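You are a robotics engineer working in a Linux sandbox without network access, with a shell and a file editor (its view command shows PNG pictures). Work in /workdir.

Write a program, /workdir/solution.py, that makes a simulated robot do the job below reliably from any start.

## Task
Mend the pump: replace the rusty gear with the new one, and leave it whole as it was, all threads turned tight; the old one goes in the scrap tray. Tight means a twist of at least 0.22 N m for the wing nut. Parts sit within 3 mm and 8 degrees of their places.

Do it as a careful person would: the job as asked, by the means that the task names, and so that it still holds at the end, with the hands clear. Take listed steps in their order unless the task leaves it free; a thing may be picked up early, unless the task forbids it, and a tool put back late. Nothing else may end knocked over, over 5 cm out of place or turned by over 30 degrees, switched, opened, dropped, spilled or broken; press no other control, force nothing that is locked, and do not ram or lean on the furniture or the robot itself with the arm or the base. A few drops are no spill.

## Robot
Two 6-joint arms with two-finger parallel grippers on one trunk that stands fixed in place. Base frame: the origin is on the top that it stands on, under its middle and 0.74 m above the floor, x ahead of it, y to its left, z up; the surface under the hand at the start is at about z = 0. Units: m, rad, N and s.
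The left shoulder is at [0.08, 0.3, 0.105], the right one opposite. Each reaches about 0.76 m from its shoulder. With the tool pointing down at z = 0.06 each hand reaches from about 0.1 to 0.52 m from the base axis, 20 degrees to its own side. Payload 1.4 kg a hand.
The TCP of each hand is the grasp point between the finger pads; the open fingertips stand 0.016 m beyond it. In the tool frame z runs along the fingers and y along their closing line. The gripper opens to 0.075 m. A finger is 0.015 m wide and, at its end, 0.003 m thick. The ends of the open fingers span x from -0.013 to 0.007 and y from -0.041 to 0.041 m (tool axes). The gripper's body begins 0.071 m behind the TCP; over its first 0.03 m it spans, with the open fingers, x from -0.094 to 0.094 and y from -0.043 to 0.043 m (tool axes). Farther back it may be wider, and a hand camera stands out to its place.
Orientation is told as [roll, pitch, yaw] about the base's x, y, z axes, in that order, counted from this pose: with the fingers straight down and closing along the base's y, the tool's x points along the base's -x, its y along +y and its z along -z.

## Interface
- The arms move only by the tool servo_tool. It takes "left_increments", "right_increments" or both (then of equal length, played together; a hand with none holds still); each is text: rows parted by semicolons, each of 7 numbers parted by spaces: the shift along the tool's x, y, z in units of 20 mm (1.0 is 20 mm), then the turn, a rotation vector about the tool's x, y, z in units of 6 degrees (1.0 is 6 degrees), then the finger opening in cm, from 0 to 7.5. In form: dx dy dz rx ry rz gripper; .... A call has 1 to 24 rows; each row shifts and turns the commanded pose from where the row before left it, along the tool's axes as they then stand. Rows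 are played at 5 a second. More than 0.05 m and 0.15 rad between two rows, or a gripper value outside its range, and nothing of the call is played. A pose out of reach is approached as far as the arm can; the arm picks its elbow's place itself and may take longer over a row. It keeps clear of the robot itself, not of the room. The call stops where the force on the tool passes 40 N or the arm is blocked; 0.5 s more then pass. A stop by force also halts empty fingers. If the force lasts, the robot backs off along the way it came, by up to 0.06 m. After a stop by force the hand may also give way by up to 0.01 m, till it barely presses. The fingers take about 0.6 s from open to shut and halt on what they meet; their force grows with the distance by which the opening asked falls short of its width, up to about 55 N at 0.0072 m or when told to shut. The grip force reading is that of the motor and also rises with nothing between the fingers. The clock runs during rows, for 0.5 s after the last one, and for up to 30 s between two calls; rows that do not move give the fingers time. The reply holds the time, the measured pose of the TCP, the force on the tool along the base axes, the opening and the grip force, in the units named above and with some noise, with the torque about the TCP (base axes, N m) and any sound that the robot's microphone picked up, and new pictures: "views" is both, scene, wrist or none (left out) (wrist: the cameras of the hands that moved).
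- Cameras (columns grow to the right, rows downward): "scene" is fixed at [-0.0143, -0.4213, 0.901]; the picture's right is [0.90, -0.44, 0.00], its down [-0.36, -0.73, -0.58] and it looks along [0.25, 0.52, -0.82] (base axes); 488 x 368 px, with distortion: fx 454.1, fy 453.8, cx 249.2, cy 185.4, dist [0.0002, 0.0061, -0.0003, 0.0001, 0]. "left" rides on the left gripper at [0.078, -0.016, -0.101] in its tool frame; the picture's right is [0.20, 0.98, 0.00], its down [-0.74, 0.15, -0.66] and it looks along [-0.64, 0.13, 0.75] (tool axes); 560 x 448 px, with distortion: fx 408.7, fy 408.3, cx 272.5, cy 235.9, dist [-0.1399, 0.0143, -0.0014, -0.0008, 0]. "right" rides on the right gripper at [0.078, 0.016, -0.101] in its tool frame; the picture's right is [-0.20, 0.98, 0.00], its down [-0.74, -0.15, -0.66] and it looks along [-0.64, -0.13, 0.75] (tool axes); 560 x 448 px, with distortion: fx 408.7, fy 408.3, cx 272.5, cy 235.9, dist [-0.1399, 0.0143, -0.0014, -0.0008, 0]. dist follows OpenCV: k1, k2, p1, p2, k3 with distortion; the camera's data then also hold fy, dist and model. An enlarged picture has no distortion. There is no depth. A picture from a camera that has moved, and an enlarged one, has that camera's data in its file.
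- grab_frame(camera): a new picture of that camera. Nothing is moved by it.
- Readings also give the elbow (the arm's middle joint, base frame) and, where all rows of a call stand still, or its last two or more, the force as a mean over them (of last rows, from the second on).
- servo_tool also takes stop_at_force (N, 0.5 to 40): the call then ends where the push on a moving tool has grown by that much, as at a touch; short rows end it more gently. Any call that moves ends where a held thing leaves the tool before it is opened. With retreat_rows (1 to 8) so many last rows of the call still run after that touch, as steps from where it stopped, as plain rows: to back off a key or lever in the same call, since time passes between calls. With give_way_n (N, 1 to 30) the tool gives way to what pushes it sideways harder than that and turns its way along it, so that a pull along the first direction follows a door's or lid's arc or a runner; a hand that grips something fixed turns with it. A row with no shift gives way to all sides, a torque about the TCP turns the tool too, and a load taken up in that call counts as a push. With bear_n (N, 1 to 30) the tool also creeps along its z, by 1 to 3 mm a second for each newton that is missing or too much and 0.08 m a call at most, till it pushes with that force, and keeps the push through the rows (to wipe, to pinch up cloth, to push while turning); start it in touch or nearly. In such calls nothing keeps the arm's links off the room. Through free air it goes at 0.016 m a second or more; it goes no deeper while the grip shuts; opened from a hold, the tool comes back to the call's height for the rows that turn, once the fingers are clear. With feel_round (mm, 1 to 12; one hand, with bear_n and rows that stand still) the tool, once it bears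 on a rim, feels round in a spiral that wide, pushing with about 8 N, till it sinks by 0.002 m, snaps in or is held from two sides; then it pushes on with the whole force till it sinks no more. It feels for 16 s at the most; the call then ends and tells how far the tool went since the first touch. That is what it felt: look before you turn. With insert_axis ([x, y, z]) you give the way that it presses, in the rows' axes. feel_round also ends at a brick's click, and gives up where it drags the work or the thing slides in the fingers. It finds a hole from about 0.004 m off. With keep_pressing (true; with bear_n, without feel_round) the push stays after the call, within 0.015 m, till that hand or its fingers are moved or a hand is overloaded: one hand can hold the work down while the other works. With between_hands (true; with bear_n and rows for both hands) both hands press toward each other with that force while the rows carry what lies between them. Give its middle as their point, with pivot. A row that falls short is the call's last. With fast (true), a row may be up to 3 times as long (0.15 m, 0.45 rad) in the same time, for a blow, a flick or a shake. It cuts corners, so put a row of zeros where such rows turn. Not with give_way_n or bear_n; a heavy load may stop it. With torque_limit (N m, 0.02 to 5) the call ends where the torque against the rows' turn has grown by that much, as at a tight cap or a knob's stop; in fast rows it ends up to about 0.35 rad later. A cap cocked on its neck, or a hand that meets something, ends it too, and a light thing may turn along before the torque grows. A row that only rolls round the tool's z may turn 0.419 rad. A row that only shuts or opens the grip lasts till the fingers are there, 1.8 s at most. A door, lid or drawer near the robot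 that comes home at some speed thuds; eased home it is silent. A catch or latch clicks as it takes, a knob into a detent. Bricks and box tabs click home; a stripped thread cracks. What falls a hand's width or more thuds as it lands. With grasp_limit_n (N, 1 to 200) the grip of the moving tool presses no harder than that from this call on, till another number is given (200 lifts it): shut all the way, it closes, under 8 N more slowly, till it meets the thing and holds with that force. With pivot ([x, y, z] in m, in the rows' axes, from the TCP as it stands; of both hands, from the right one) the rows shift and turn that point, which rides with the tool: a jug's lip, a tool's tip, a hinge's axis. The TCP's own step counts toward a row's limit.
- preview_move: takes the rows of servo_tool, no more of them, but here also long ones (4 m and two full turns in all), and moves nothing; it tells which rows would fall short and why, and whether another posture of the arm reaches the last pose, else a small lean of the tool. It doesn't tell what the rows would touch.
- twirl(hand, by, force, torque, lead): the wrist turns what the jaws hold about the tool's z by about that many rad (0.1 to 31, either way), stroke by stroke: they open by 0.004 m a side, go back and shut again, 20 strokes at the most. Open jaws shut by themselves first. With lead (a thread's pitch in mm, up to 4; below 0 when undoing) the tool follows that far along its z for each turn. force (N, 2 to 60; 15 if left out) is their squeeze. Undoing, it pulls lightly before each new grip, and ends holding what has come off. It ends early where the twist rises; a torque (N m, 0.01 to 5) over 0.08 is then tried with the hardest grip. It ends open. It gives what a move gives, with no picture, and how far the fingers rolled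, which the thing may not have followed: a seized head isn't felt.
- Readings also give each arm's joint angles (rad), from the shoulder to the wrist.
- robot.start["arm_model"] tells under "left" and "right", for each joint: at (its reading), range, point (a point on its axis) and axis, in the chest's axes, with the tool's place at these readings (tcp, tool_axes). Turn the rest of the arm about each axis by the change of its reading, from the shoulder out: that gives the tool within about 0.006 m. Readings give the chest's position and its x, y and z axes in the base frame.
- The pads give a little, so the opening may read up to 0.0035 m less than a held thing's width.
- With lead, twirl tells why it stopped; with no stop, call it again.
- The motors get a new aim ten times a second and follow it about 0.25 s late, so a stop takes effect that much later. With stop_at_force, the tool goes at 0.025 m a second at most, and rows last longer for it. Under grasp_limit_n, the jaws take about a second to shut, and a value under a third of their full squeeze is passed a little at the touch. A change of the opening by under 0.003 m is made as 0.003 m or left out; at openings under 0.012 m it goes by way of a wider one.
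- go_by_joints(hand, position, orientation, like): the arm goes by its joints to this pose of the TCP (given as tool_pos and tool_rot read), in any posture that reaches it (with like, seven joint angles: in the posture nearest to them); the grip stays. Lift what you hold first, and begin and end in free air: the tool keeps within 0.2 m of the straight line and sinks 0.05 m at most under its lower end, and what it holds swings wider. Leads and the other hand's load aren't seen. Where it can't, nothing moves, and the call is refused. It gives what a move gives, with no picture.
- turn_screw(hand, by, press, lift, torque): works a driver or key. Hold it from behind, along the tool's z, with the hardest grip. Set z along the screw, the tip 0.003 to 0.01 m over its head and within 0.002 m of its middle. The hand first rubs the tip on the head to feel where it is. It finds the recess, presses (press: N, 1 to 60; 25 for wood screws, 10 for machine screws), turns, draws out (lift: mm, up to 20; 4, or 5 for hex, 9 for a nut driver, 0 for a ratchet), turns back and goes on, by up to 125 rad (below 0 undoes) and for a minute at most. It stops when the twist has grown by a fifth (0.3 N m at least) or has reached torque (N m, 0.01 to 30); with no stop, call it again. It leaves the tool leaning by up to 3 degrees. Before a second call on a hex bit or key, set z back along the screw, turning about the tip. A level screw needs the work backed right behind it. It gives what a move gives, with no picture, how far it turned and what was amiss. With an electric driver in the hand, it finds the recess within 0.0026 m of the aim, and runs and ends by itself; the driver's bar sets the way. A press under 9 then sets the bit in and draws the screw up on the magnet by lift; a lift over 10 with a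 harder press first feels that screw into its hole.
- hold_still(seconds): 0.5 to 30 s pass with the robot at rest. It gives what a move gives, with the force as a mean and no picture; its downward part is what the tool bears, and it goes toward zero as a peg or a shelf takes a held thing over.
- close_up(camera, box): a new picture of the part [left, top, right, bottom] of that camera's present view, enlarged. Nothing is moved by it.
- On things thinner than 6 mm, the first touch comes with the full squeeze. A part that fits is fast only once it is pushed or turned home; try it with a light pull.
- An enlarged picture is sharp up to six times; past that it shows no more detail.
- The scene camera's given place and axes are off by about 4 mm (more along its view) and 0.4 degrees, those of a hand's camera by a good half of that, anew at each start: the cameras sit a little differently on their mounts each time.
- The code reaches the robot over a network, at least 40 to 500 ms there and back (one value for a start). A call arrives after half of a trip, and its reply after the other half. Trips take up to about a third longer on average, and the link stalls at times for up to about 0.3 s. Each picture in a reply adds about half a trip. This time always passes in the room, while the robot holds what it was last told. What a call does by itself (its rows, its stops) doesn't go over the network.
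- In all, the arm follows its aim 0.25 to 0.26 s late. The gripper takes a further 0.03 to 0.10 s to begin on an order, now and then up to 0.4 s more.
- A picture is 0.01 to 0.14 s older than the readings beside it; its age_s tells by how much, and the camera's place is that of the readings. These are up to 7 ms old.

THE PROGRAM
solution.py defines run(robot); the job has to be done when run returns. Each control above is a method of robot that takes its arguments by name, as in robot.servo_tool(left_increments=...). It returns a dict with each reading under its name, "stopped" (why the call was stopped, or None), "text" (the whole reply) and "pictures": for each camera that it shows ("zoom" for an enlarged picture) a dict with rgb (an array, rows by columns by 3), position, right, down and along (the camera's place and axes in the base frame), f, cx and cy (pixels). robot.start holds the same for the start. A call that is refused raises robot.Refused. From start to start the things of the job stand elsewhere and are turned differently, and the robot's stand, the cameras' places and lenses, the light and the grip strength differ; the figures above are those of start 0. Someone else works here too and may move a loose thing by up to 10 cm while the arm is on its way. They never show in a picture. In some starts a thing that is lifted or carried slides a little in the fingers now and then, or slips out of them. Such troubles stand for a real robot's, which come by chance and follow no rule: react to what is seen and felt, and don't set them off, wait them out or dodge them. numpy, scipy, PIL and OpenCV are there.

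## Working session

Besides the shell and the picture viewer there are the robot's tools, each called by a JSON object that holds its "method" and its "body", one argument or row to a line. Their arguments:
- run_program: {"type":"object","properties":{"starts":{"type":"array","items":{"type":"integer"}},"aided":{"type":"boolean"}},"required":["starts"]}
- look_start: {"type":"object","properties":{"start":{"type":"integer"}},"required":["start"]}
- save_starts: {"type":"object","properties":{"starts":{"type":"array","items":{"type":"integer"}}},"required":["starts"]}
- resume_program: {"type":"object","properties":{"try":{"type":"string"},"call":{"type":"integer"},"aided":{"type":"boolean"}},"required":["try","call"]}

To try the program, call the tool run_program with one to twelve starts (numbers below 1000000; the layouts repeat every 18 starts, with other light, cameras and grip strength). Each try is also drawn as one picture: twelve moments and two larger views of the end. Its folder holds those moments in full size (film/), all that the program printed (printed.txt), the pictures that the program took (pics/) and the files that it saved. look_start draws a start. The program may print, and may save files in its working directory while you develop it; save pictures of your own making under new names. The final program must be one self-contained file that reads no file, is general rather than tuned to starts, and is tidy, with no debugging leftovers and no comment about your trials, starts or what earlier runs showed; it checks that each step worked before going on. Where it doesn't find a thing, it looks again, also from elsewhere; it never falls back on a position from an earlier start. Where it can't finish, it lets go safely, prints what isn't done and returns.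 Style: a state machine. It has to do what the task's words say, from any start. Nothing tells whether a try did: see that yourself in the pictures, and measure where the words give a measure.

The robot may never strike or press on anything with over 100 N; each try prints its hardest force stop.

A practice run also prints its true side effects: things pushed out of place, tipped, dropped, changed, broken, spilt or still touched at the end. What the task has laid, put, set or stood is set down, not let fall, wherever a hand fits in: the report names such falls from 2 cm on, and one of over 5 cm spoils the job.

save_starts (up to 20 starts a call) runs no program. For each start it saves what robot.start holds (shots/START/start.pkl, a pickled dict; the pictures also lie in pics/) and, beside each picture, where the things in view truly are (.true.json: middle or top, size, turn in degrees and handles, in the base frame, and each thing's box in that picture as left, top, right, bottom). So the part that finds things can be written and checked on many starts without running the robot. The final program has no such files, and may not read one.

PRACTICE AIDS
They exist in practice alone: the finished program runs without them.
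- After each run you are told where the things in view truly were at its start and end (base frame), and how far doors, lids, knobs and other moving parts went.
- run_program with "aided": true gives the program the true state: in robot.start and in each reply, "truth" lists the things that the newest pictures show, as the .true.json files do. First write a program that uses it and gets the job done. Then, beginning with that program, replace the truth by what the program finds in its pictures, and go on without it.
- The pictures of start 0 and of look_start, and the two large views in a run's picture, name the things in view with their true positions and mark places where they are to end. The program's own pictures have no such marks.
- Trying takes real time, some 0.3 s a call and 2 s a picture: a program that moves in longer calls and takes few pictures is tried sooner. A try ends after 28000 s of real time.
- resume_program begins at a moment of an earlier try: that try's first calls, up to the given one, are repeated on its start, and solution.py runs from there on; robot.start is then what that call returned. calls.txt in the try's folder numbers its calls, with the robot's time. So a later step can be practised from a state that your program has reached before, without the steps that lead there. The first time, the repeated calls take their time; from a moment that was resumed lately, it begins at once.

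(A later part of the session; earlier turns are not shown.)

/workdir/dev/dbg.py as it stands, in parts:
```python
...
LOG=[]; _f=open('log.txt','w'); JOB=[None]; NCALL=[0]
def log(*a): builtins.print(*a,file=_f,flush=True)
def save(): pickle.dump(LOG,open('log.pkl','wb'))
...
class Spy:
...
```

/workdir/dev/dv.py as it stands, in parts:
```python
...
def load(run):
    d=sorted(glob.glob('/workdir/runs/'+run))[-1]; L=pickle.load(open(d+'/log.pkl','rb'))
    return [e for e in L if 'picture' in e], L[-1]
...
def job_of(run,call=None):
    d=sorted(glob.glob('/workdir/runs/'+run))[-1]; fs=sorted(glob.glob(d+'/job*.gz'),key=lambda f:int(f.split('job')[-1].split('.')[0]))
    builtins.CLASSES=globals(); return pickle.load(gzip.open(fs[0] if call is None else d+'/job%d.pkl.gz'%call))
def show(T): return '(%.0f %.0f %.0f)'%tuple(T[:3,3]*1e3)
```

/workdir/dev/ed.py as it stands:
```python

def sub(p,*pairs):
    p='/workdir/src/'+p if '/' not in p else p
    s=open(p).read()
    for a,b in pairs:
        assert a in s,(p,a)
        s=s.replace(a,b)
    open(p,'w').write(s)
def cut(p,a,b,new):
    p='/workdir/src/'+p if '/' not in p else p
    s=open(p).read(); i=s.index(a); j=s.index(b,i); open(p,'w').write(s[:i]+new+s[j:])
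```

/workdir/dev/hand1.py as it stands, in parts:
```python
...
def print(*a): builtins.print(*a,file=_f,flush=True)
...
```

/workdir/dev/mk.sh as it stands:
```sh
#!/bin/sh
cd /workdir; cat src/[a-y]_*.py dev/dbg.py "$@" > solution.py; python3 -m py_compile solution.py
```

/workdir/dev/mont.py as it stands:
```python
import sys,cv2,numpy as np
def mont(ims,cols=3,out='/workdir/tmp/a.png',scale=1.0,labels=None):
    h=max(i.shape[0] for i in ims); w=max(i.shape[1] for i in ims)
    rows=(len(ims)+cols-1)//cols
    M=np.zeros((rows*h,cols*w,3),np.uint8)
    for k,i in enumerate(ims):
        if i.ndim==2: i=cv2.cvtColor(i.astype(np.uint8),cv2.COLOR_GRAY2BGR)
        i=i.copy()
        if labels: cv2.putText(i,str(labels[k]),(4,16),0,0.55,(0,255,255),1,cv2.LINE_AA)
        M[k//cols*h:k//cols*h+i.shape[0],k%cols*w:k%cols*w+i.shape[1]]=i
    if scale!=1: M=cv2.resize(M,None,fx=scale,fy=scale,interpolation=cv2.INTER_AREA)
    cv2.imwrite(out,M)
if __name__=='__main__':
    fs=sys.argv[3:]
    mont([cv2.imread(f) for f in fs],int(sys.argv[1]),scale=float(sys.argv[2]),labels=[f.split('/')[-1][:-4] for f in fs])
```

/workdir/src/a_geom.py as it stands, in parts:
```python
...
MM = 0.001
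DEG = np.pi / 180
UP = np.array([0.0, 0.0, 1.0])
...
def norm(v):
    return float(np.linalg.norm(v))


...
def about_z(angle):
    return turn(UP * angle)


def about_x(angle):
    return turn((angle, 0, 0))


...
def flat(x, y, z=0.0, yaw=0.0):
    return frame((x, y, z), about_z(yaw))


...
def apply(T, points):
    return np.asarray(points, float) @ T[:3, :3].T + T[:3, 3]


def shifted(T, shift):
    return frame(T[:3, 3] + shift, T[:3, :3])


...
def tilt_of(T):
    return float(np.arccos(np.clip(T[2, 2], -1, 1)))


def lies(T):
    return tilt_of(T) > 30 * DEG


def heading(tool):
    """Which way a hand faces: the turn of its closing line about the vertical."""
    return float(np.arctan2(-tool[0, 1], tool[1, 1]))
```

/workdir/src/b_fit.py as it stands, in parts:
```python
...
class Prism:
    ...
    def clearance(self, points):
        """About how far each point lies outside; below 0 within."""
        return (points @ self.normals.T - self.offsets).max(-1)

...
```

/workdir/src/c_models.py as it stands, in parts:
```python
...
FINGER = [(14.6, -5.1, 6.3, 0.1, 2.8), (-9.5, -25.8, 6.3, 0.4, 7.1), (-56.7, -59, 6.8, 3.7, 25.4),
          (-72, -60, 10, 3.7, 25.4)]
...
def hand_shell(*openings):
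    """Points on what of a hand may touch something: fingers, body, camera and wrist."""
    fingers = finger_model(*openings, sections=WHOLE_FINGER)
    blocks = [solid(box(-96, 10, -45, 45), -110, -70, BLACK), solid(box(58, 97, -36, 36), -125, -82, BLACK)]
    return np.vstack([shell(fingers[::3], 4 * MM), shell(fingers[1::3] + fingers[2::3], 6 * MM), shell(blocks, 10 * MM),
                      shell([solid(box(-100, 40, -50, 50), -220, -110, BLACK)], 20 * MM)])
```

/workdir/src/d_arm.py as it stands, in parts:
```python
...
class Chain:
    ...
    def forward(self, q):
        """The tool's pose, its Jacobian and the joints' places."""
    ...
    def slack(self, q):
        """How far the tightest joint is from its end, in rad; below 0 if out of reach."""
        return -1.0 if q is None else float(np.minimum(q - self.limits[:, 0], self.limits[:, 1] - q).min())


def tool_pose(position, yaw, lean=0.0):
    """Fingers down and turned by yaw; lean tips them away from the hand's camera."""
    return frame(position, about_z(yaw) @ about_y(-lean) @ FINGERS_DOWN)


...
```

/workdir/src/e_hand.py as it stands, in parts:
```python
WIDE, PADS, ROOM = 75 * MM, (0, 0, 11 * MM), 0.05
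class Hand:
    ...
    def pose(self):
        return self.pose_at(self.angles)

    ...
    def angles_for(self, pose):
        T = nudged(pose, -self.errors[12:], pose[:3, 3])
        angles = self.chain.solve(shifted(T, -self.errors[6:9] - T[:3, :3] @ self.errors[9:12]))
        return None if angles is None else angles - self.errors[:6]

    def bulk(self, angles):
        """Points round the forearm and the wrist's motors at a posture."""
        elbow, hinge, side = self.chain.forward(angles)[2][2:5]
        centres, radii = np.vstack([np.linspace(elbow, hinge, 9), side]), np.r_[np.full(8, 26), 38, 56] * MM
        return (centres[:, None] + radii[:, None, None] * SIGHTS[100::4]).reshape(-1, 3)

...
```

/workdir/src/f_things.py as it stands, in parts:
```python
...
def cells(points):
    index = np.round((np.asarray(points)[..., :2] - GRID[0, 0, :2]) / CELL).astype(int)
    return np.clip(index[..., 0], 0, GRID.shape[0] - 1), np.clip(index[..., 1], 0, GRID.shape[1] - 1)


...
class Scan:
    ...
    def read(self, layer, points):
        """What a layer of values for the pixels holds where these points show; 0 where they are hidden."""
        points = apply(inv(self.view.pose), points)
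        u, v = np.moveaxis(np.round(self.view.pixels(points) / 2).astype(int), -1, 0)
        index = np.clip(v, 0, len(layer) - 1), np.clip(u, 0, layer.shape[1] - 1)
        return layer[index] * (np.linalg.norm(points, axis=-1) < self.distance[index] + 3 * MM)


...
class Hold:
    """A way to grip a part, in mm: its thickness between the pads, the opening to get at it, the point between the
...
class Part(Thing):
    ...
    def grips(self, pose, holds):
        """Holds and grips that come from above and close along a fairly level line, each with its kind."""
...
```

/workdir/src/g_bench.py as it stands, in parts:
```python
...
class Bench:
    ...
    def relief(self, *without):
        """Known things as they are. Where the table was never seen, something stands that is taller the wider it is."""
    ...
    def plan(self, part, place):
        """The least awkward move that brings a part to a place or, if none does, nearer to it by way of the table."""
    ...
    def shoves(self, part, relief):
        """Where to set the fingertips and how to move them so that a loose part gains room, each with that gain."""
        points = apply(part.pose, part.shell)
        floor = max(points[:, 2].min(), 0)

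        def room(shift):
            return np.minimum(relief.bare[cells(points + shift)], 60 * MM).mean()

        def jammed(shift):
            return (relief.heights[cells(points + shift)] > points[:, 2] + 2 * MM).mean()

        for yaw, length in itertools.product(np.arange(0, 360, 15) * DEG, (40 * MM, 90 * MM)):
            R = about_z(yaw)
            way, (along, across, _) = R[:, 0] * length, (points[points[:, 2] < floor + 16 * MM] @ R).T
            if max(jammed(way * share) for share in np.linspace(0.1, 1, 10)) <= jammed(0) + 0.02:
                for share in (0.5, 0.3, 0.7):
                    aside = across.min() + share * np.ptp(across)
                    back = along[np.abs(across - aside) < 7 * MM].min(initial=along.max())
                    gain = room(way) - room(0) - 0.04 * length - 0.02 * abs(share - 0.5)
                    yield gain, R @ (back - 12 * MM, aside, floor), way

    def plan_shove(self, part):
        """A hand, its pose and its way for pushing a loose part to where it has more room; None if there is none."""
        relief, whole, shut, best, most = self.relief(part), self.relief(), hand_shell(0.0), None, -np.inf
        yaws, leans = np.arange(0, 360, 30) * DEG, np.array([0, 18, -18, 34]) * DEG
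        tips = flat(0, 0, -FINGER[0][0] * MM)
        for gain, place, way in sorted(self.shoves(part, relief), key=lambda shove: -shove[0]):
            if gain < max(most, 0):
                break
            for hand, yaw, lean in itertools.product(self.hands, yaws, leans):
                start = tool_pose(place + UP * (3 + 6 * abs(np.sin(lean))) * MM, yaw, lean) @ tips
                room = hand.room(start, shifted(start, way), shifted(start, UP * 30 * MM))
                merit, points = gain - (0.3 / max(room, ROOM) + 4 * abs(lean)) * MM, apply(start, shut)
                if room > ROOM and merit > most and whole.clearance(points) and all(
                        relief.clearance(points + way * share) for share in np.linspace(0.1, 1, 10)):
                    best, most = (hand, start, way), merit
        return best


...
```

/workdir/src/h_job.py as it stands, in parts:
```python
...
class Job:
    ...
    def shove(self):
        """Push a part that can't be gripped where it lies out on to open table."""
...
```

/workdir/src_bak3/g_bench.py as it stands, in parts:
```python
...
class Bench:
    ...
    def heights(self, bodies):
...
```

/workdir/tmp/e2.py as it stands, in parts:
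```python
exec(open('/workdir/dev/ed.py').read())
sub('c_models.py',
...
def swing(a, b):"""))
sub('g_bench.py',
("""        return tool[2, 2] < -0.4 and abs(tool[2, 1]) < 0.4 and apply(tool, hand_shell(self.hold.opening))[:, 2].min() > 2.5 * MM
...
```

View /workdir/tmp/a.png

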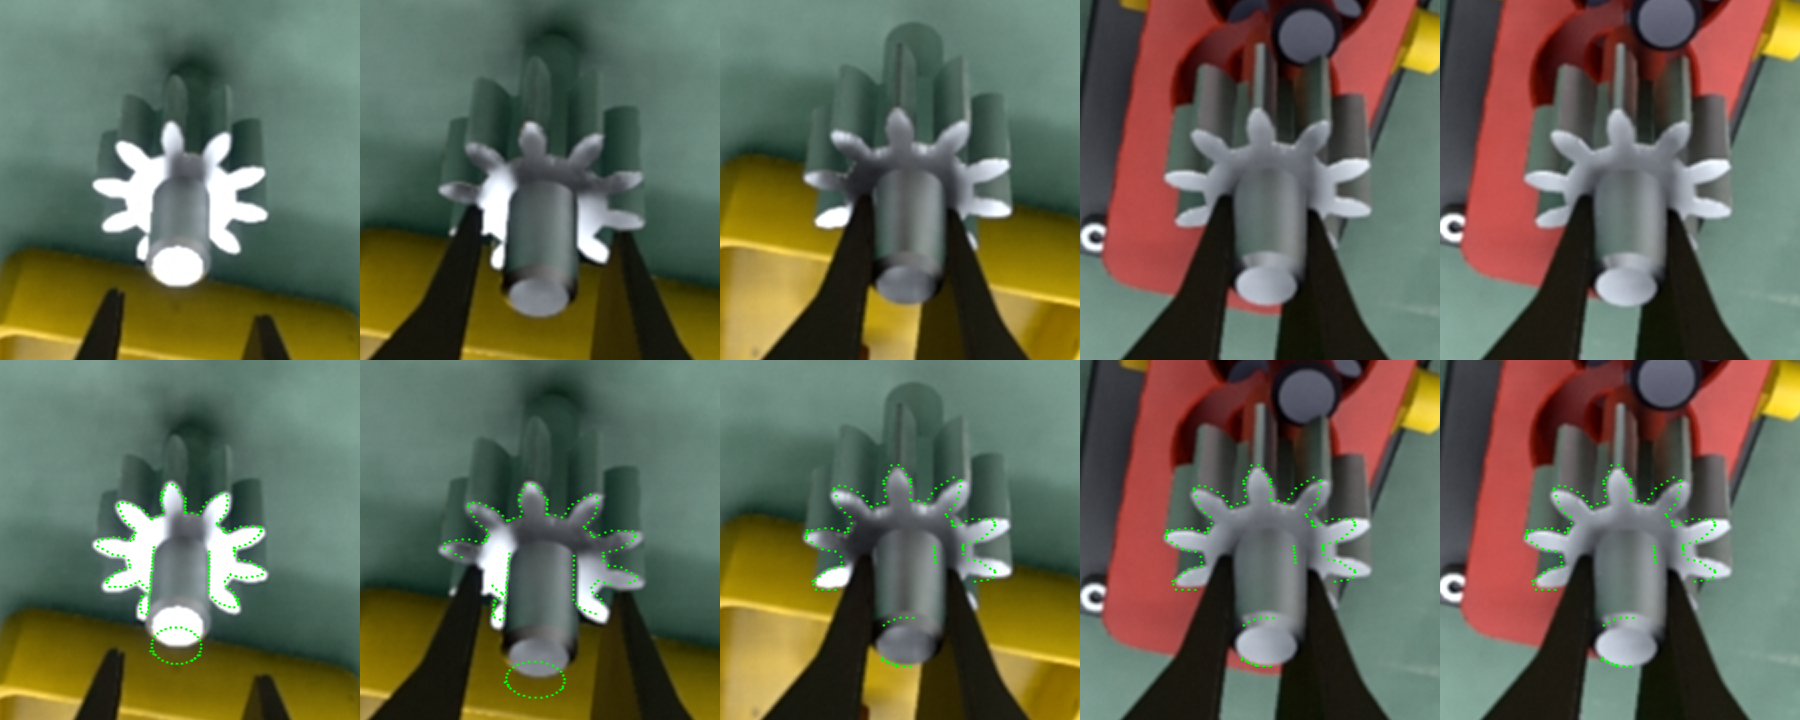

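```bash
cd /workdir; export OMP_NUM_THREADS=1; cat > tmp/p9.py <<'EOF'
exec(open('/workdir/dev/dv.py').read())
for call in (241,245):
    j=job_of('024_start216',call); B=j.bench; p=B.plate
    print(p.pose, apply(p.pose,p.middle))
    p.holds=p.holds+[Hold(8,26,(x,y,4),5,about_x(np.pi/2)) for x in (0,-30,30,-58,58) for y in (-21,21)]; p.tip=72*DEG
    R=B.relief(p)
    for h in B.hands:
        n=collections.Counter()
        for kind,hold,grip in p.grips(p.pose,p.holds):
            T=p.pose@grip; a=h.angles_for(T)
            if h.chain.slack(a)<ROOM: n['reach']+=1; continue
            if not R.clearance(apply(T,hand_shell(hold.thickness+7*MM,hold.opening))): n['hand']+=1; continue
            if not R.clearance(h.bulk(a)): n['bulk']+=1; continue
            n['ok']+=1; print(h.side,hold.place[:3,3],kind[1:],show(T),show(h.chain.forward(a)[0]),a)
        print(h.side,n)
    t=time.time(); m=B.plan(p,'pump'); print(m and (m.hand.side,m.hold.place[:3,3],m.goal,m.cost),time.time()-t)
    print(sorted([(round(g*1e3,1),pl.round(3).tolist(),w.round(3).tolist()) for g,pl,w in B.shoves(p,R)])[-8:])
print(B.hands[1].chain.limits)
EOF
python3 tmp/p9.py
```

```text
[[-0.882  -0.2301 -0.4113  0.0875]
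 [-0.4686  0.3353  0.8173  0.176 ]
 [-0.0501  0.9136 -0.4036  0.0289]
 [ 0.      0.      0.      1.    ]] [0.0858 0.1793 0.0273]
right Counter({'reach': 249, 'hand': 51})
left Counter({'hand': 196, 'reach': 104})
None 0.21153831481933594
[(np.float32(18.1), [0.116, 0.206, 0.0], [-0.0, -0.04, 0.0]), (np.float32(18.3), [0.065, 0.176, 0.0], [-0.01, -0.039, 0.0]), (np.float32(18.3), [0.122, 0.206, 0.0], [-0.01, -0.039, 0.0]), (np.float32(18.8), [0.085, 0.189, 0.0], [0.01, -0.039, 0.0]), (np.float32(19.8), [0.101, 0.194, 0.0], [-0.02, -0.035, 0.0]), (np.float32(20.1), [0.119, 0.204, 0.0], [-0.064, -0.064, 0.0]), (np.float32(22.1), [0.089, 0.191, 0.0], [-0.0, -0.04, 0.0]), (np.float32(22.3), [0.093, 0.191, 0.0], [-0.01, -0.039, 0.0])]
[[-0.8892  0.1818  0.4199  0.0826]
 [-0.4576 -0.3484 -0.8181  0.1824]
 [-0.0025 -0.9195  0.393   0.0238]
 [ 0.      0.      0.      1.    ]] [0.0843 0.179  0.0254]
right Counter({'reach': 247, 'hand': 53})
left Counter({'hand': 198, 'reach': 102})
None 0.3043379783630371
[(np.float32(15.6), [0.114, 0.205, 0.0], [-0.0, -0.04, 0.0]), (np.float32(15.8), [0.082, 0.192, 0.0], [0.01, -0.039, 0.0]), (np.float32(17.4), [0.065, 0.183, 0.0], [-0.01, -0.039, 0.0]), (np.float32(17.4), [0.121, 0.209, 0.0], [-0.01, -0.039, 0.0]), (np.float32(17.9), [0.116, 0.203, 0.0], [-0.064, -0.064, 0.0]), (np.float32(19.5), [0.104, 0.202, 0.0], [-0.02, -0.035, 0.0]), (np.float32(19.6), [0.087, 0.195, 0.0], [-0.0, -0.04, 0.0]), (np.float32(21.4), [0.093, 0.197, 0.0], [-0.01, -0.039, 0.0])]
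[[-2.5831  3.0194]
 [-1.5359  2.0595]
 [ 0.0349  3.0543]
 [-1.5359  1.5359]
 [ 0.0349  3.1067]
 [-2.0595  2.0595]]
```

```bash
cd /workdir; export OMP_NUM_THREADS=1; cat > tmp/p9.py <<'EOF'
exec(open('/workdir/dev/dv.py').read())
for call in (241,245):
    j=job_of('024_start216',call); B=j.bench; part=B.plate
    relief, whole, shut = B.relief(part), B.relief(), hand_shell(0.0)
    yaws, leans = np.arange(0, 360, 30) * DEG, np.array([0, 18, -18, 34]) * DEG
    tips = flat(0, 0, -FINGER[0][0] * MM)
    for gain, place, way in sorted(B.shoves(part, relief), key=lambda shove: -shove[0]):
        if norm(way)<.05: continue
        n=collections.Counter()
        for hand, yaw, lean in itertools.product(B.hands, yaws, leans):
            start = tool_pose(place + UP * (3 + 6 * abs(np.sin(lean))) * MM, yaw, lean) @ tips
            room = hand.room(start, shifted(start, way), shifted(start, UP * 30 * MM)); points=apply(start,shut)
            n['reach' if room<=ROOM else 'start' if not whole.clearance(points) else 'way' if not all(relief.clearance(points + way * share) for share in np.linspace(0.1, 1, 10)) else 'OK']+=1
        print('%.1f'%(gain*1e3),place.round(3),'%.0f'%(np.arctan2(way[1],way[0])/DEG),dict(n))
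    H=whole.heights; im=np.clip(H/.14*255,0,255).astype(np.uint8)[::-1,::-1]; im=cv2.applyColorMap(im,cv2.COLORMAP_JET)
    cv2.imwrite('tmp/a.png',cv2.resize(im[120:360,40:360],None,fx=3,fy=3,interpolation=0))
    break
EOF
python3 tmp/p9.py
```

```text
20.1 [0.119 0.204 0.   ] -135 {'reach': 57, 'start': 39}
16.1 [0.085 0.186 0.   ] -135 {'start': 45, 'reach': 51}
16.1 [0.143 0.212 0.   ] -135 {'reach': 59, 'start': 37}
13.7 [0.165 0.217 0.   ] -150 {'reach': 61, 'start': 35}
13.0 [0.101 0.194 0.   ] -120 {'reach': 55, 'start': 41}
9.7 [0.163 0.22  0.   ] -150 {'reach': 62, 'start': 34}
9.7 [0.167 0.213 0.   ] -150 {'reach': 60, 'start': 36}
9.0 [0.071 0.179 0.   ] -120 {'start': 48, 'reach': 48}
9.0 [0.132 0.213 0.   ] -120 {'reach': 57, 'start': 39}
4.8 [0.093 0.191 0.   ] -105 {'reach': 53, 'start': 43}
0.8 [0.065 0.176 0.   ] -105 {'start': 49, 'reach': 47}
0.8 [0.122 0.206 0.   ] -105 {'reach': 55, 'start': 41}
-2.2 [0.16  0.191 0.   ] -165 {'reach': 54, 'start': 42}
-2.4 [0.089 0.191 0.   ] -90 {'reach': 51, 'start': 45}
-6.2 [0.171 0.203 0.   ] -165 {'reach': 59, 'start': 37}
-6.2 [0.126 0.173 0.   ] -165 {'start': 44, 'reach': 52}
-6.4 [0.061 0.175 0.   ] -90 {'start': 49, 'reach': 47}
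-6.4 [0.116 0.206 0.   ] -90 {'reach': 54, 'start': 42}
-7.0 [0.014 0.13  0.   ] 30 {'start': 48, 'reach': 47, 'way': 1}
-9.1 [0.085 0.189 0.   ] -75 {'start': 48, 'reach': 48}
-11.0 [0.016 0.126 0.   ] 30 {'start': 49, 'reach': 46, 'way': 1}
-11.0 [0.012 0.133 0.   ] 30 {'start': 48, 'reach': 47, 'way': 1}
-13.1 [0.058 0.174 0.   ] -75 {'start': 50, 'reach': 46}
-13.1 [0.112 0.204 0.   ] -75 {'reach': 55, 'start': 41}
```

View /workdir/tmp/a.png

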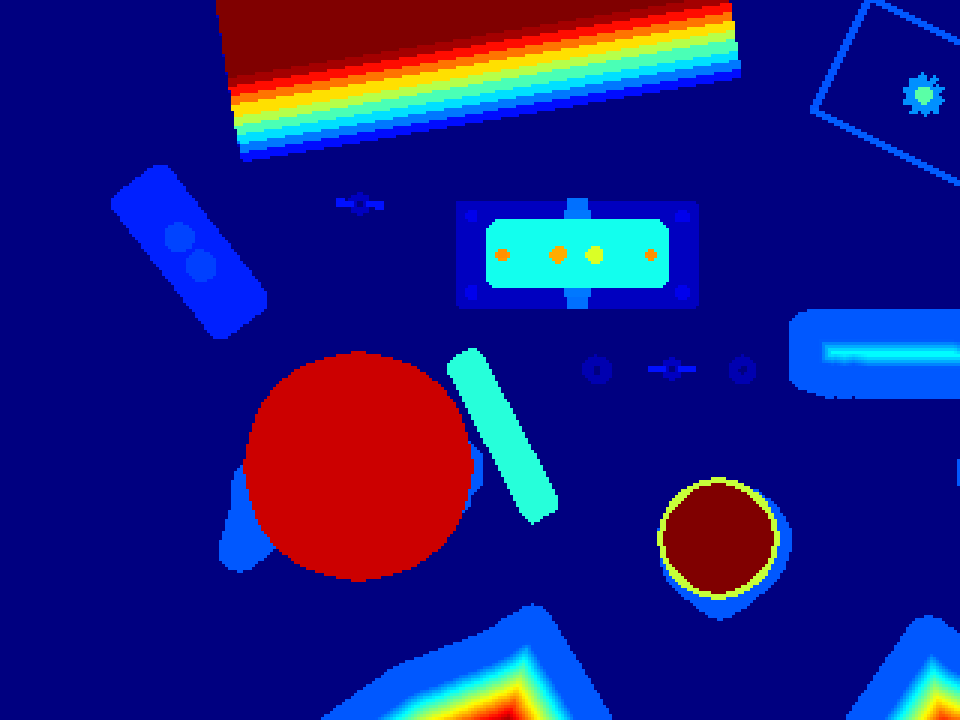

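```bash
cd /workdir; export OMP_NUM_THREADS=1; cat > tmp/p9.py <<'EOF'
exec(open('/workdir/dev/dv.py').read())
def shoves(self, part, relief):
    points = apply(part.pose, part.shell)
    floor,top = max(points[:, 2].min(), 0), points[:,2].max()
    def room(shift):
        return np.minimum(relief.bare[cells(points + shift)], 60 * MM).mean()
    def jammed(shift):
        return (relief.heights[cells(points + shift)] > points[:, 2] + 2 * MM).mean()
    for yaw, length, level in itertools.product(np.arange(0, 360, 15) * DEG, (40 * MM, 90 * MM),(top-18*MM,)):
        R = about_z(yaw)
        way, (along, across, _) = R[:, 0] * length, (points[points[:, 2] > level] @ R).T
        if max(jammed(way * share) for share in np.linspace(0.1, 1, 10)) <= jammed(0) + 0.02:
            for share in (0.5, 0.3, 0.7,.12,.88):
                aside = across.min() + share * np.ptp(across)
                back = along[np.abs(across - aside) < 7 * MM].min(initial=along.max())
                gain = room(way) - room(0) - 0.04 * length - 0.02 * abs(share - 0.5)
                yield gain, R @ (back - 12 * MM, aside, level), way
for call in (241,245):
    j=job_of('024_start216',call); B=j.bench; part=B.plate
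    relief, whole, shut = B.relief(part), B.relief(), hand_shell(0.0)
    yaws, leans = np.arange(0, 360, 30) * DEG, np.array([0, 18, -18, 34]) * DEG
    tips = flat(0, 0, -FINGER[0][0] * MM)
    for gain, place, way in sorted(shoves(B,part, relief), key=lambda shove: -shove[0]):
        if gain<0: break
        n=collections.Counter()
        for hand, yaw, lean in itertools.product(B.hands, yaws, leans):
            start = tool_pose(place + UP * (3 + 6 * abs(np.sin(lean))) * MM, yaw, lean) @ tips
            room = hand.room(start, shifted(start, way), shifted(start, UP * 30 * MM)); points=apply(start,shut)
            n['reach' if room<=ROOM else 'start' if not whole.clearance(points) else 'way' if not all(relief.clearance(points + way * share) for share in np.linspace(0.1, 1, 10)) else 'OK %s %.0f %.0f'%(hand.side,yaw/DEG,lean/DEG)]+=1
        if len(n)>2: print('%.1f'%(gain*1e3),place.round(3),'%.0f %.0f'%(np.arctan2(way[1],way[0])/DEG,norm(way)*1e3),dict(n))
    print()
EOF
python3 tmp/p9.py
```

```text
16.1 [0.15  0.237 0.04 ] -135 90 {'reach': 67, 'start': 27, 'way': 2}
14.7 [0.143 0.237 0.04 ] -105 40 {'reach': 66, 'start': 29, 'way': 1}
14.5 [0.031 0.182 0.04 ] -90 40 {'reach': 54, 'start': 40, 'OK right 210 -18': 1, 'OK left 210 -18': 1}
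13.7 [0.157 0.229 0.04 ] -150 90 {'reach': 67, 'start': 26, 'way': 2, 'OK left 300 0': 1}
12.5 [0.157 0.23  0.04 ] -135 90 {'reach': 66, 'start': 27, 'way': 2, 'OK left 300 0': 1}
12.2 [0.151 0.235 0.04 ] -120 40 {'reach': 65, 'start': 29, 'way': 1, 'OK left 330 0': 1}
11.2 [0.026 0.179 0.04 ] -75 40 {'reach': 54, 'start': 40, 'OK right 210 -18': 1, 'OK left 210 -18': 1}
10.6 [0.15  0.237 0.04 ] -135 40 {'reach': 65, 'start': 29, 'way': 2}
9.8 [0.04  0.186 0.04 ] -45 40 {'reach': 55, 'start': 39, 'OK right 210 -18': 1, 'OK left 210 -18': 1}
9.7 [0.155 0.232 0.04 ] -150 90 {'reach': 68, 'start': 26, 'way': 2}
9.7 [0.159 0.226 0.04 ] -150 90 {'reach': 66, 'start': 28, 'way': 1, 'OK left 300 0': 1}
9.2 [0.033 0.183 0.04 ] -30 40 {'reach': 55, 'start': 39, 'OK right 210 -18': 1, 'OK left 210 -18': 1}
7.9 [0.021 0.176 0.04 ] -60 40 {'reach': 54, 'start': 40, 'OK right 210 -18': 1, 'OK left 210 -18': 1}
7.2 [0.157 0.229 0.04 ] -150 40 {'reach': 64, 'start': 29, 'way': 2, 'OK left 300 0': 1}
7.0 [0.157 0.23  0.04 ] -135 40 {'reach': 64, 'start': 29, 'way': 1, 'OK left 300 0': 1, 'OK left 330 0': 1}
6.3 [0.026 0.178 0.04 ] -15 40 {'reach': 55, 'start': 39, 'OK right 210 -18': 1, 'OK left 210 -18': 1}
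6.2 [0.015 0.173 0.04 ] -45 40 {'reach': 54, 'start': 37, 'OK right 210 0': 1, 'OK right 210 -18': 1, 'OK left 180 -18': 1, 'OK left 210 0': 1, 'OK left 210 -18': 1}
6.1 [0.153 0.235 0.04 ] -150 90 {'reach': 69, 'start': 25, 'way': 2}
6.1 [0.161 0.223 0.04 ] -150 90 {'reach': 67, 'start': 27, 'way': 1, 'OK left 300 0': 1}
5.6 [0.009 0.17  0.04 ] -30 40 {'reach': 53, 'start': 36, 'OK right 30 34': 1, 'OK right 210 0': 1, 'OK right 210 -18': 1, 'OK left 180 -18': 1, 'OK left 210 0': 1, 'OK left 210 -18': 1, 'OK left 240 0': 1}
5.4 [0.151 0.235 0.04 ] -120 90 {'reach': 67, 'start': 27, 'way': 1, 'OK left 330 0': 1}
3.2 [0.155 0.232 0.04 ] -150 40 {'reach': 64, 'start': 30, 'way': 2}
3.2 [0.159 0.226 0.04 ] -150 40 {'reach': 64, 'start': 30, 'way': 1, 'OK left 300 0': 1}
2.7 [0.004 0.164 0.04 ] -15 40 {'start': 36, 'reach': 50, 'OK right 30 34': 1, 'OK right 210 0': 1, 'OK right 210 -18': 1, 'way': 2, 'OK left 180 0': 1, 'OK left 180 -18': 1, 'OK left 210 0': 1, 'OK left 210 -18': 1, 'OK left 240 0': 1}
0.9 [0.012 0.17  0.04 ] 0 40 {'reach': 55, 'start': 36, 'way': 3, 'OK right 210 -18': 1, 'OK left 210 -18': 1}

13.9 [0.149 0.236 0.035] -135 90 {'reach': 68, 'start': 26, 'way': 2}
13.8 [0.142 0.237 0.035] -105 40 {'reach': 65, 'start': 30, 'way': 1}
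13.0 [0.156 0.229 0.035] -150 90 {'reach': 67, 'start': 28, 'OK left 300 0': 1}
12.0 [0.029 0.181 0.035] -90 40 {'reach': 53, 'start': 41, 'OK right 210 -18': 1, 'OK left 210 -18': 1}
11.9 [0.15  0.234 0.035] -120 40 {'reach': 64, 'start': 30, 'way': 2}
10.5 [0.149 0.236 0.035] -135 40 {'reach': 65, 'start': 29, 'way': 2}
10.3 [0.157 0.229 0.035] -135 90 {'reach': 66, 'start': 29, 'OK left 300 0': 1}
9.0 [0.159 0.225 0.035] -150 90 {'reach': 66, 'start': 29, 'OK left 300 0': 1}
8.2 [0.025 0.179 0.035] -75 40 {'reach': 53, 'start': 41, 'OK right 210 -18': 1, 'OK left 210 -18': 1}
7.2 [0.156 0.229 0.035] -150 40 {'reach': 64, 'start': 31, 'OK left 300 0': 1}
6.9 [0.157 0.229 0.035] -135 40 {'reach': 64, 'start': 31, 'OK left 300 0': 1}
5.4 [0.022 0.177 0.035] -15 40 {'reach': 55, 'start': 39, 'OK right 210 -18': 1, 'OK left 210 -18': 1}
5.4 [0.151 0.235 0.035] -150 90 {'reach': 69, 'start': 26, 'way': 1}
5.4 [0.16  0.222 0.035] -150 90 {'reach': 67, 'start': 27, 'way': 1, 'OK left 300 0': 1}
4.8 [0.02  0.176 0.035] -60 40 {'reach': 53, 'start': 41, 'OK right 210 -18': 1, 'OK left 210 -18': 1}
3.2 [0.159 0.225 0.035] -150 40 {'reach': 64, 'start': 31, 'OK left 300 0': 1}
3.1 [0.014 0.173 0.035] -45 40 {'reach': 52, 'start': 39, 'OK right 210 0': 1, 'OK right 210 -18': 1, 'OK left 180 -18': 1, 'OK left 210 0': 1, 'OK left 210 -18': 1}
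2.9 [0.007 0.169 0.035] -30 40 {'start': 39, 'reach': 50, 'OK right 30 34': 1, 'OK right 210 0': 1, 'OK right 210 -18': 1, 'OK left 180 -18': 1, 'OK left 210 0': 1, 'OK left 210 -18': 1, 'OK left 240 0': 1}
1.8 [0.002 0.162 0.035] -15 40 {'start': 36, 'reach': 50, 'OK right 30 34': 1, 'OK right 210 0': 1, 'OK right 210 -18': 1, 'way': 3, 'OK left 180 -18': 1, 'OK left 210 0': 1, 'OK left 210 -18': 1, 'OK left 270 0': 1}
1.7 [0.15  0.234 0.035] -120 90 {'reach': 66, 'start': 28, 'way': 2}
0.2 [0.008 0.168 0.035] 0 40 {'start': 38, 'reach': 51, 'way': 4, 'OK right 210 -18': 1, 'OK left 210 -18': 1, 'OK left 240 0': 1}
```

```bash
cd /workdir; export OMP_NUM_THREADS=1; cat > tmp/e3.py <<'EOF'
exec(open('/workdir/dev/ed.py').read())
sub('g_bench.py',
('''so that a loose part gains room, each with that gain."""
        points = apply(part.pose, part.shell)
        floor = max(points[:, 2].min(), 0)
''','''so that a loose part gains room, each with that gain.

        What stands on edge may also be pushed near its top, best broadside on, so that it tips over.
        """
        points = apply(part.pose, part.shell)
        floor, top = max(points[:, 2].min(), 0), points[:, 2].max()
        levels = [floor] + [top - 18 * MM] * int(lies(part.pose) and top > floor + 45 * MM)
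'''),
('''        for yaw, length in itertools.product(np.arange(0, 360, 15) * DEG, (40 * MM, 90 * MM)):
            R = about_z(yaw)
            way, (along, across, _) = R[:, 0] * length, (points[points[:, 2] < floor + 16 * MM] @ R).T
            if max(jammed(way * share) for share in np.linspace(0.1, 1, 10)) <= jammed(0) + 0.02:
                for share in (0.5, 0.3, 0.7):
                    aside = across.min() + share * np.ptp(across)
                    back = along[np.abs(across - aside) < 7 * MM].min(initial=along.max())
                    gain = room(way) - room(0) - 0.04 * length - 0.02 * abs(share - 0.5)
                    yield gain, R @ (back - 12 * MM, aside, floor), way
''','''        for yaw, length, level in itertools.product(np.arange(0, 360, 15) * DEG, (40 * MM, 90 * MM), levels):
            R = about_z(yaw)
            way, (along, across, _) = R[:, 0] * length, (points[np.abs(points[:, 2] - level - 7 * MM) < 10 * MM] @ R).T
            if max(jammed(way * share) for share in np.linspace(0.1, 1, 10)) <= jammed(0) + 0.02:
                gain = room(way) - room(0) - 0.04 * length + 0.06 * np.ptp(across) * (level > floor)
                for share in (0.5, 0.3, 0.7, 0.12, 0.88):
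                    aside = across.min() + share * np.ptp(across)
                    back = along[np.abs(across - aside) < 7 * MM].min(initial=along.max())
                    yield gain - 0.02 * abs(share - 0.5), R @ (back - 12 * MM, aside, level), way
'''),
("            if gain < max(most, 0):\n","            if gain < max(most, -10 * MM):\n"))
EOF
python3 tmp/e3.py
cat > dev/res.py <<'EOF'


def run(robot):
    builtins.CLASSES=globals()
    j=pickle.load(gzip.open(DUMP)); JOB[0]=j; j.robot=Spy(robot)
    for h in j.hands: h.robot=j.robot
    j.survey=j.recover
    try: j.run()
    except Exception:
        log(traceback.format_exc()); builtins.print(traceback.format_exc()[-600:])
    finally:
        if LOG: LOG[-1].pop('raw',None)
        LOG.append(dict(free=np.packbits(j.bench.free),first=j.robot.first)); save()
EOF
cat > tmp/p9.py <<'EOF'
exec(open('/workdir/dev/dv.py').read())
for run,call in (('024_start216',241),('024_start216',245),('023_start203',414)):
    j=job_of(run,call); B=j.bench; t=time.time(); r=B.plan_shove(j.part); print(r and (r[0].side,show(r[1]),heading(r[1])/DEG,tilt_of(r[1])/DEG,r[2]),time.time()-t)
EOF
python3 tmp/p9.py; sed -n 234,239p runs/024_start216/calls.txt | cut -c1-150; grep -n "^23[5-7]" runs/024_start216/calls.txt | cut -c1-100
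```

```text
('right', '(27 180 58)', -149.99999999999997, 162.0, array([-0.  , -0.04,  0.  ])) 1.848093032836914
('right', '(25 179 53)', -149.99999999999997, 162.0, array([-0.  , -0.04,  0.  ])) 1.248392105102539
('left', '(328 178 18)', -0.0, 180.0, array([-0.0779,  0.045 ,  0.    ])) 0.45069122314453125
234 665.5 s servo_tool
235 673.5 s servo_tool
236 676.1 s servo_tool
237 677.5 s servo_tool
238 679.1 s servo_tool
239 682.4 s servo_tool
235:235 673.5 s servo_tool
236:236 676.1 s servo_tool
237:237 677.5 s servo_tool
```

```bash
cd /workdir; export OMP_NUM_THREADS=1; cat > tmp/e3.py <<'EOF'
exec(open('/workdir/dev/ed.py').read())
sub('g_bench.py',
('''                merit, points = gain - (0.3 / max(room, ROOM) + 4 * abs(lean)) * MM, apply(start, shut)
                if room > ROOM and merit > most and whole.clearance(points) and all(
                        relief.clearance(points + way * share) for share in np.linspace(0.1, 1, 10)):
                    best, most = (hand, start, way), merit
''','''                merit = gain - (0.3 / max(room, ROOM) + 4 * abs(lean) + 8 * norm(place - hand.chain.base)) * MM
                if room > ROOM and merit > most:
                    points = np.vstack([apply(start, shut), hand.bulk(hand.angles_for(start))])
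                    if whole.clearance(points) and all(relief.clearance(points + way * k / 10) for k in range(1, 11)):
                        best, most = (hand, start, way), merit
'''))
EOF
python3 tmp/e3.py; python3 tmp/p9.py; echo "DUMP='/workdir/runs/024_start216/job236.pkl.gz'" > tmp/d.py; ./dev/mk.sh dev/res.py tmp/d.py; tail -3 solution.py
```

```text
('left', '(152 234 57)', -30.00000000000003, 180.0, array([-0.02  , -0.0346,  0.    ])) 2.2660632133483887
('left', '(157 228 52)', -59.99999999999999, 180.0, array([-0.0779, -0.045 ,  0.    ])) 3.038970708847046
('left', '(328 178 18)', -0.0, 180.0, array([-0.0779,  0.045 ,  0.    ])) 0.636439323425293
        if LOG: LOG[-1].pop('raw',None)
        LOG.append(dict(free=np.packbits(j.bench.free),first=j.robot.first)); save()
DUMP='/workdir/runs/024_start216/job236.pkl.gz'
```

{"method": "resume_program", "body": {
  "try": "024_start216",
  "call": 236
}}

```text
start 216: the program ran to its end; ended at 1114 s after 98 calls; force stops 0; side effects: gp plate is still touched; picture: runs/025_start216/film.png
truly, at the start (base frame, m): drive gear middle [0.24, 0.135, 0.058], turned -90.0 degrees; new gear middle [0.066, -0.141, 0.033], turned -76.0 degrees; wear plate middle [0.24, 0.12, 0.059], turned -90.0 degrees; pump cover middle [0.24, 0.12, 0.077], turned -90.0 degrees; thick washer middle [0.24, 0.182, 0.089], turned -90.0 degrees; thick washer middle [0.24, 0.058, 0.089], turned -90.0 degrees; wing nut middle [0.24, 0.182, 0.104], turned -90.0 degrees; wing nut middle [0.24, 0.058, 0.104], turned -90.0 degrees; scrap top [0.377, -0.161, 0.004], turned -117.0 degrees; pump leaflet middle [0.447, 0.208, 0.133], turned -81.0 degrees; scrap tray middle [0.377, -0.161, 0.018], turned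 -117.0 degrees; gear block middle [0.16, -0.145, 0.013], turned -90.0 degrees; wiper roll middle [0.54, 0.62, 0.095], turned -90.0 degrees
truly, at the end (base frame, m): drive gear middle [0.24, 0.135, 0.058], turned -90.0 degrees; new gear middle [0.24, 0.105, 0.05], turned -143.0 degrees; wear plate middle [0.089, 0.181, 0.027], turned -152.0 degrees; pump cover middle [0.243, 0.441, 0.014], turned 38.0 degrees; thick washer middle [0.144, 0.103, 0.004], turned -163.0 degrees; thick washer middle [0.144, -0.016, 0.004], turned -106.0 degrees; wing nut middle [0.282, 0.301, 0.01], turned 87.0 degrees; wing nut middle [0.145, 0.042, 0.01], turned -89.0 degrees; rusty gear middle [0.375, -0.166, 0.037], turned -141.0 degrees; scrap top [0.377, -0.16, 0.004], turned -117.0 degrees; gear block middle [0.16, -0.145, 0.013], turned -90.0 degrees; pump leaflet middle [0.447, 0.208, 0.133], turned -81.0 degrees; scrap tray middle [0.377, -0.16, 0.018], turned -117.0 degrees
wear plate: it had to be pushed
wear plate: it had to be pushed
wear plate: it had to be pushed
wear plate: it had to be pushed
wear plate: it had to be pushed
wear plate: it had to be pushed
wear plate: it had to be pushed
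wear plate: it had to be pushed
wear plate: it had to be pushed
wear plate: it had to be pushed
wear plate: it had to be pushed
wear plate: it had to be pushed
Not done: bring the wear plate to the pump, bring the cover to the pump, bring the washer to the pump, bring the washer to the pump, bring the wing nut to the pump, bring the wing nut to the pump.
```

```bash
cd /workdir; sed -n 1,70p runs/025_start216/log.txt | cut -c1-210
```

```text
RECOVER wear plate pump 
 #1 l t678 n2 [176.5 133.5 155.3] y-91.2 t1.0 lag[-0.4 0.9 1.6] F[-0.1 -0.3 -0.2] Tz0.02 w74.9/75  
 #2 l t679 n4 [176.6 133.4 179.5] y-91.5 t5.0 lag[0.2 0.2 0.8] F[1.7 -1.3 1.9] Tz0.01 w74.9/75  
CHOOSE wear plate pump 
SEARCH wear plate pump 
 #3 l t682 n9 [143.3 183.0 173.8] y-55.9 t8.6 lag[0.1 1.5 1.2] F[-0.4 -0.8 0.5] Tz-0.03 w0.0/0  
    sight True 0.58/700 [-0.8 -0.3 0.6 -0.1 0.1 -0.1]
 #4 l t686 n10 [132.1 151.7 177.2] y4.7 t8.6 lag[0.8 0.8 1.2] F[0.8 -1.1 1.0] Tz-0.05 w0.0/0  
    sight True 0.60/700 [0.0 -0.1 0.2 -0.2 -0.0 -0.1]
 #5 l t690 n19 [175.4 182.4 177.0] y-115.0 t8.4 lag[-0.9 -0.2 1.1] F[0.6 0.2 -0.5] Tz0.01 w0.0/0  
    sight True 0.52/700 [-0.1 -0.4 -0.9 0.0 -0.2 0.1]
    seek wear plate [87.5 175.9 28.2] y-152.1 t66.0 T114 6.7s
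CHOOSE wear plate pump 
SHOVE wear plate  
 #6 l t704 n18 [152.8 236.8 88.3] y-30.8 t0.5 lag[0.4 2.4 1.6] F[0.8 -0.5 0.1] Tz-0.02 w0.0/0  
    sight True 0.58/670 [-0.0 0.8 0.9 -0.2 0.1 0.1]
 #7 l t705 n1 [151.6 233.9 86.0] y-30.0 t0.3 lag[-0.7 -0.1 -0.0] F[1.3 1.3 1.2] Tz-0.05 w0.0/0  
 #8 l t708 n12 [151.9 234.0 78.5] y-29.9 t0.1 lag[-0.3 -0.1 22.4] F[0.1 0.0 0.9] Tz0.02 w0.0/0 {'stop': 6.0} 
 #9 l t712 n15 [152.5 232.3 111.4] y-30.0 t0.2 lag[0.3 -1.6 20.4] F[-0.1 0.8 -1.2] Tz0.00 w0.0/0 {'stop': 10.0} 
WEIGH wear plate   it had to be pushed
RECOVER wear plate  
CHOOSE wear plate  
SEARCH wear plate  
 #10 l t718 n23 [71.7 92.6 181.9] y22.3 t8.1 lag[-0.6 -1.6 1.9] F[0.0 1.4 -1.3] Tz-0.02 w0.0/0  
    sight True 0.60/657 [-0.0 0.3 0.4 0.1 -0.1 0.1]
 #12 l t729 n39 [135.8 107.9 181.1] y-176.9 t7.9 lag[0.1 -0.4 1.2] F[-0.9 -0.5 0.4] Tz0.02 w0.0/0  
    sight False 0.00/6 [0.0 0.0 0.0 0.0 0.0 0.0]
    seek wear plate [86.9 177.4 28.3] y-152.4 t67.3 T113 1.7s
CHOOSE wear plate  
SHOVE wear plate  
 #14 l t741 n28 [148.7 235.7 86.0] y-29.5 t0.7 lag[-2.4 -0.5 1.7] F[1.1 -1.2 1.4] Tz0.01 w0.0/0  
    sight True 0.60/611 [-0.7 -0.2 0.9 -0.2 0.1 -0.2]
 #15 l t742 n1 [151.6 236.5 84.4] y-29.8 t0.2 lag[0.4 0.2 0.3] F[0.7 -1.2 0.2] Tz0.07 w0.0/0  
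 #16 l t745 n12 [151.3 237.0 83.8] y-29.9 t0.1 lag[0.1 0.7 29.6] F[1.2 -0.3 -0.6] Tz0.02 w0.0/0 {'stop': 6.0} 
 #17 l t749 n15 [152.7 235.9 117.2] y-29.8 t0.5 lag[1.4 -0.3 28.2] F[-1.4 0.2 -1.3] Tz-0.03 w0.0/0 {'stop': 10.0} 
WEIGH wear plate   it had to be pushed
RECOVER wear plate  
CHOOSE wear plate  
SEARCH wear plate  
 #19 l t757 n30 [70.6 97.4 180.1] y21.5 t8.0 lag[-1.2 1.4 0.2] F[0.8 -0.6 0.7] Tz-0.02 w0.0/0  
    sight True 0.60/672 [-0.1 0.5 0.5 0.1 -0.1 0.1]
 #21 l t769 n41 [134.1 110.5 179.2] y-177.4 t7.7 lag[-0.9 1.0 -0.5] F[0.2 1.2 -2.2] Tz0.00 w0.0/0  
    sight False 0.00/0 [0.0 0.0 0.0 0.0 0.0 0.0]
    seek wear plate [82.8 182.3 24.2] y27.3 t66.8 T67 3.1s
CHOOSE wear plate  
SHOVE wear plate  
 #22 l t781 n23 [155.4 228.3 83.6] y-60.1 t0.5 lag[-1.5 0.0 0.9] F[0.6 -1.1 0.3] Tz0.01 w0.0/0  
    sight True 0.59/473 [-0.3 0.2 0.3 -0.0 -0.0 -0.1]
 #23 l t782 n1 [155.7 229.8 83.5] y-60.1 t0.1 lag[-1.2 1.5 0.8] F[1.1 -1.7 1.6] Tz0.00 w0.0/0  
 #24 l t784 n1 [157.1 228.4 82.5] y-60.1 t0.1 lag[0.2 0.2 -0.1] F[-1.2 0.5 -1.2] Tz0.00 w0.0/0  
 #25 l t787 n12 [157.2 228.3 82.5] y-60.0 t0.1 lag[0.4 0.0 29.8] F[-1.2 -0.4 0.5] Tz0.02 w0.0/0 {'stop': 6.0} 
 #26 l t790 n14 [158.2 227.6 116.3] y-60.0 t0.2 lag[1.3 -0.6 28.7] F[-1.0 1.5 -2.5] Tz0.05 w0.0/0 {'stop': 10.0} 
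WEIGH wear plate   it had to be pushed
RECOVER wear plate  
CHOOSE wear plate  
SEARCH wear plate  
 #27 l t796 n21 [65.4 103.8 179.7] y20.3 t8.9 lag[-0.1 0.1 -0.3] F[1.2 0.1 -1.2] Tz0.00 w0.0/0  
    sight True 0.60/665 [-0.2 0.3 0.4 0.1 -0.1 0.1]
 #29 l t805 n33 [127.2 116.0 179.9] y-178.7 t8.9 lag[-1.1 0.3 0.2] F[-0.4 0.1 0.4] Tz0.01 w0.0/0  
    sight False 0.00/0 [0.0 0.0 0.0 0.0 0.0 0.0]
    seek wear plate [83.4 182.0 25.2] y27.3 t66.9 T67 2.8s
CHOOSE wear plate  
SHOVE wear plate  
 #30 l t818 n23 [157.0 228.6 84.9] y-59.8 t0.6 lag[-0.5 0.6 1.1] F[-0.4 -1.8 1.1] Tz0.02 w0.0/0  
    sight True 0.59/508 [-0.3 0.1 0.2 -0.1 -0.0 -0.1]
 #31 l t819 n1 [156.9 228.7 83.9] y-60.0 t0.2 lag[-0.6 0.7 0.1] F[1.0 -1.9 1.4] Tz0.08 w0.0/0  
 #32 l t822 n12 [157.2 228.9 83.5] y-60.1 t0.2 lag[-0.3 0.9 29.7] F[-0.5 -1.9 0.5] Tz0.00 w0.0/0 {'stop': 6.0} 
 #33 l t826 n15 [157.7 228.6 116.2] y-60.4 t0.5 lag[0.2 0.6 27.4] F[0.7 0.8 -1.6] Tz0.00 w0.0/0 {'stop': 10.0} 
WEIGH wear plate   it had to be pushed
RECOVER wear plate  
```

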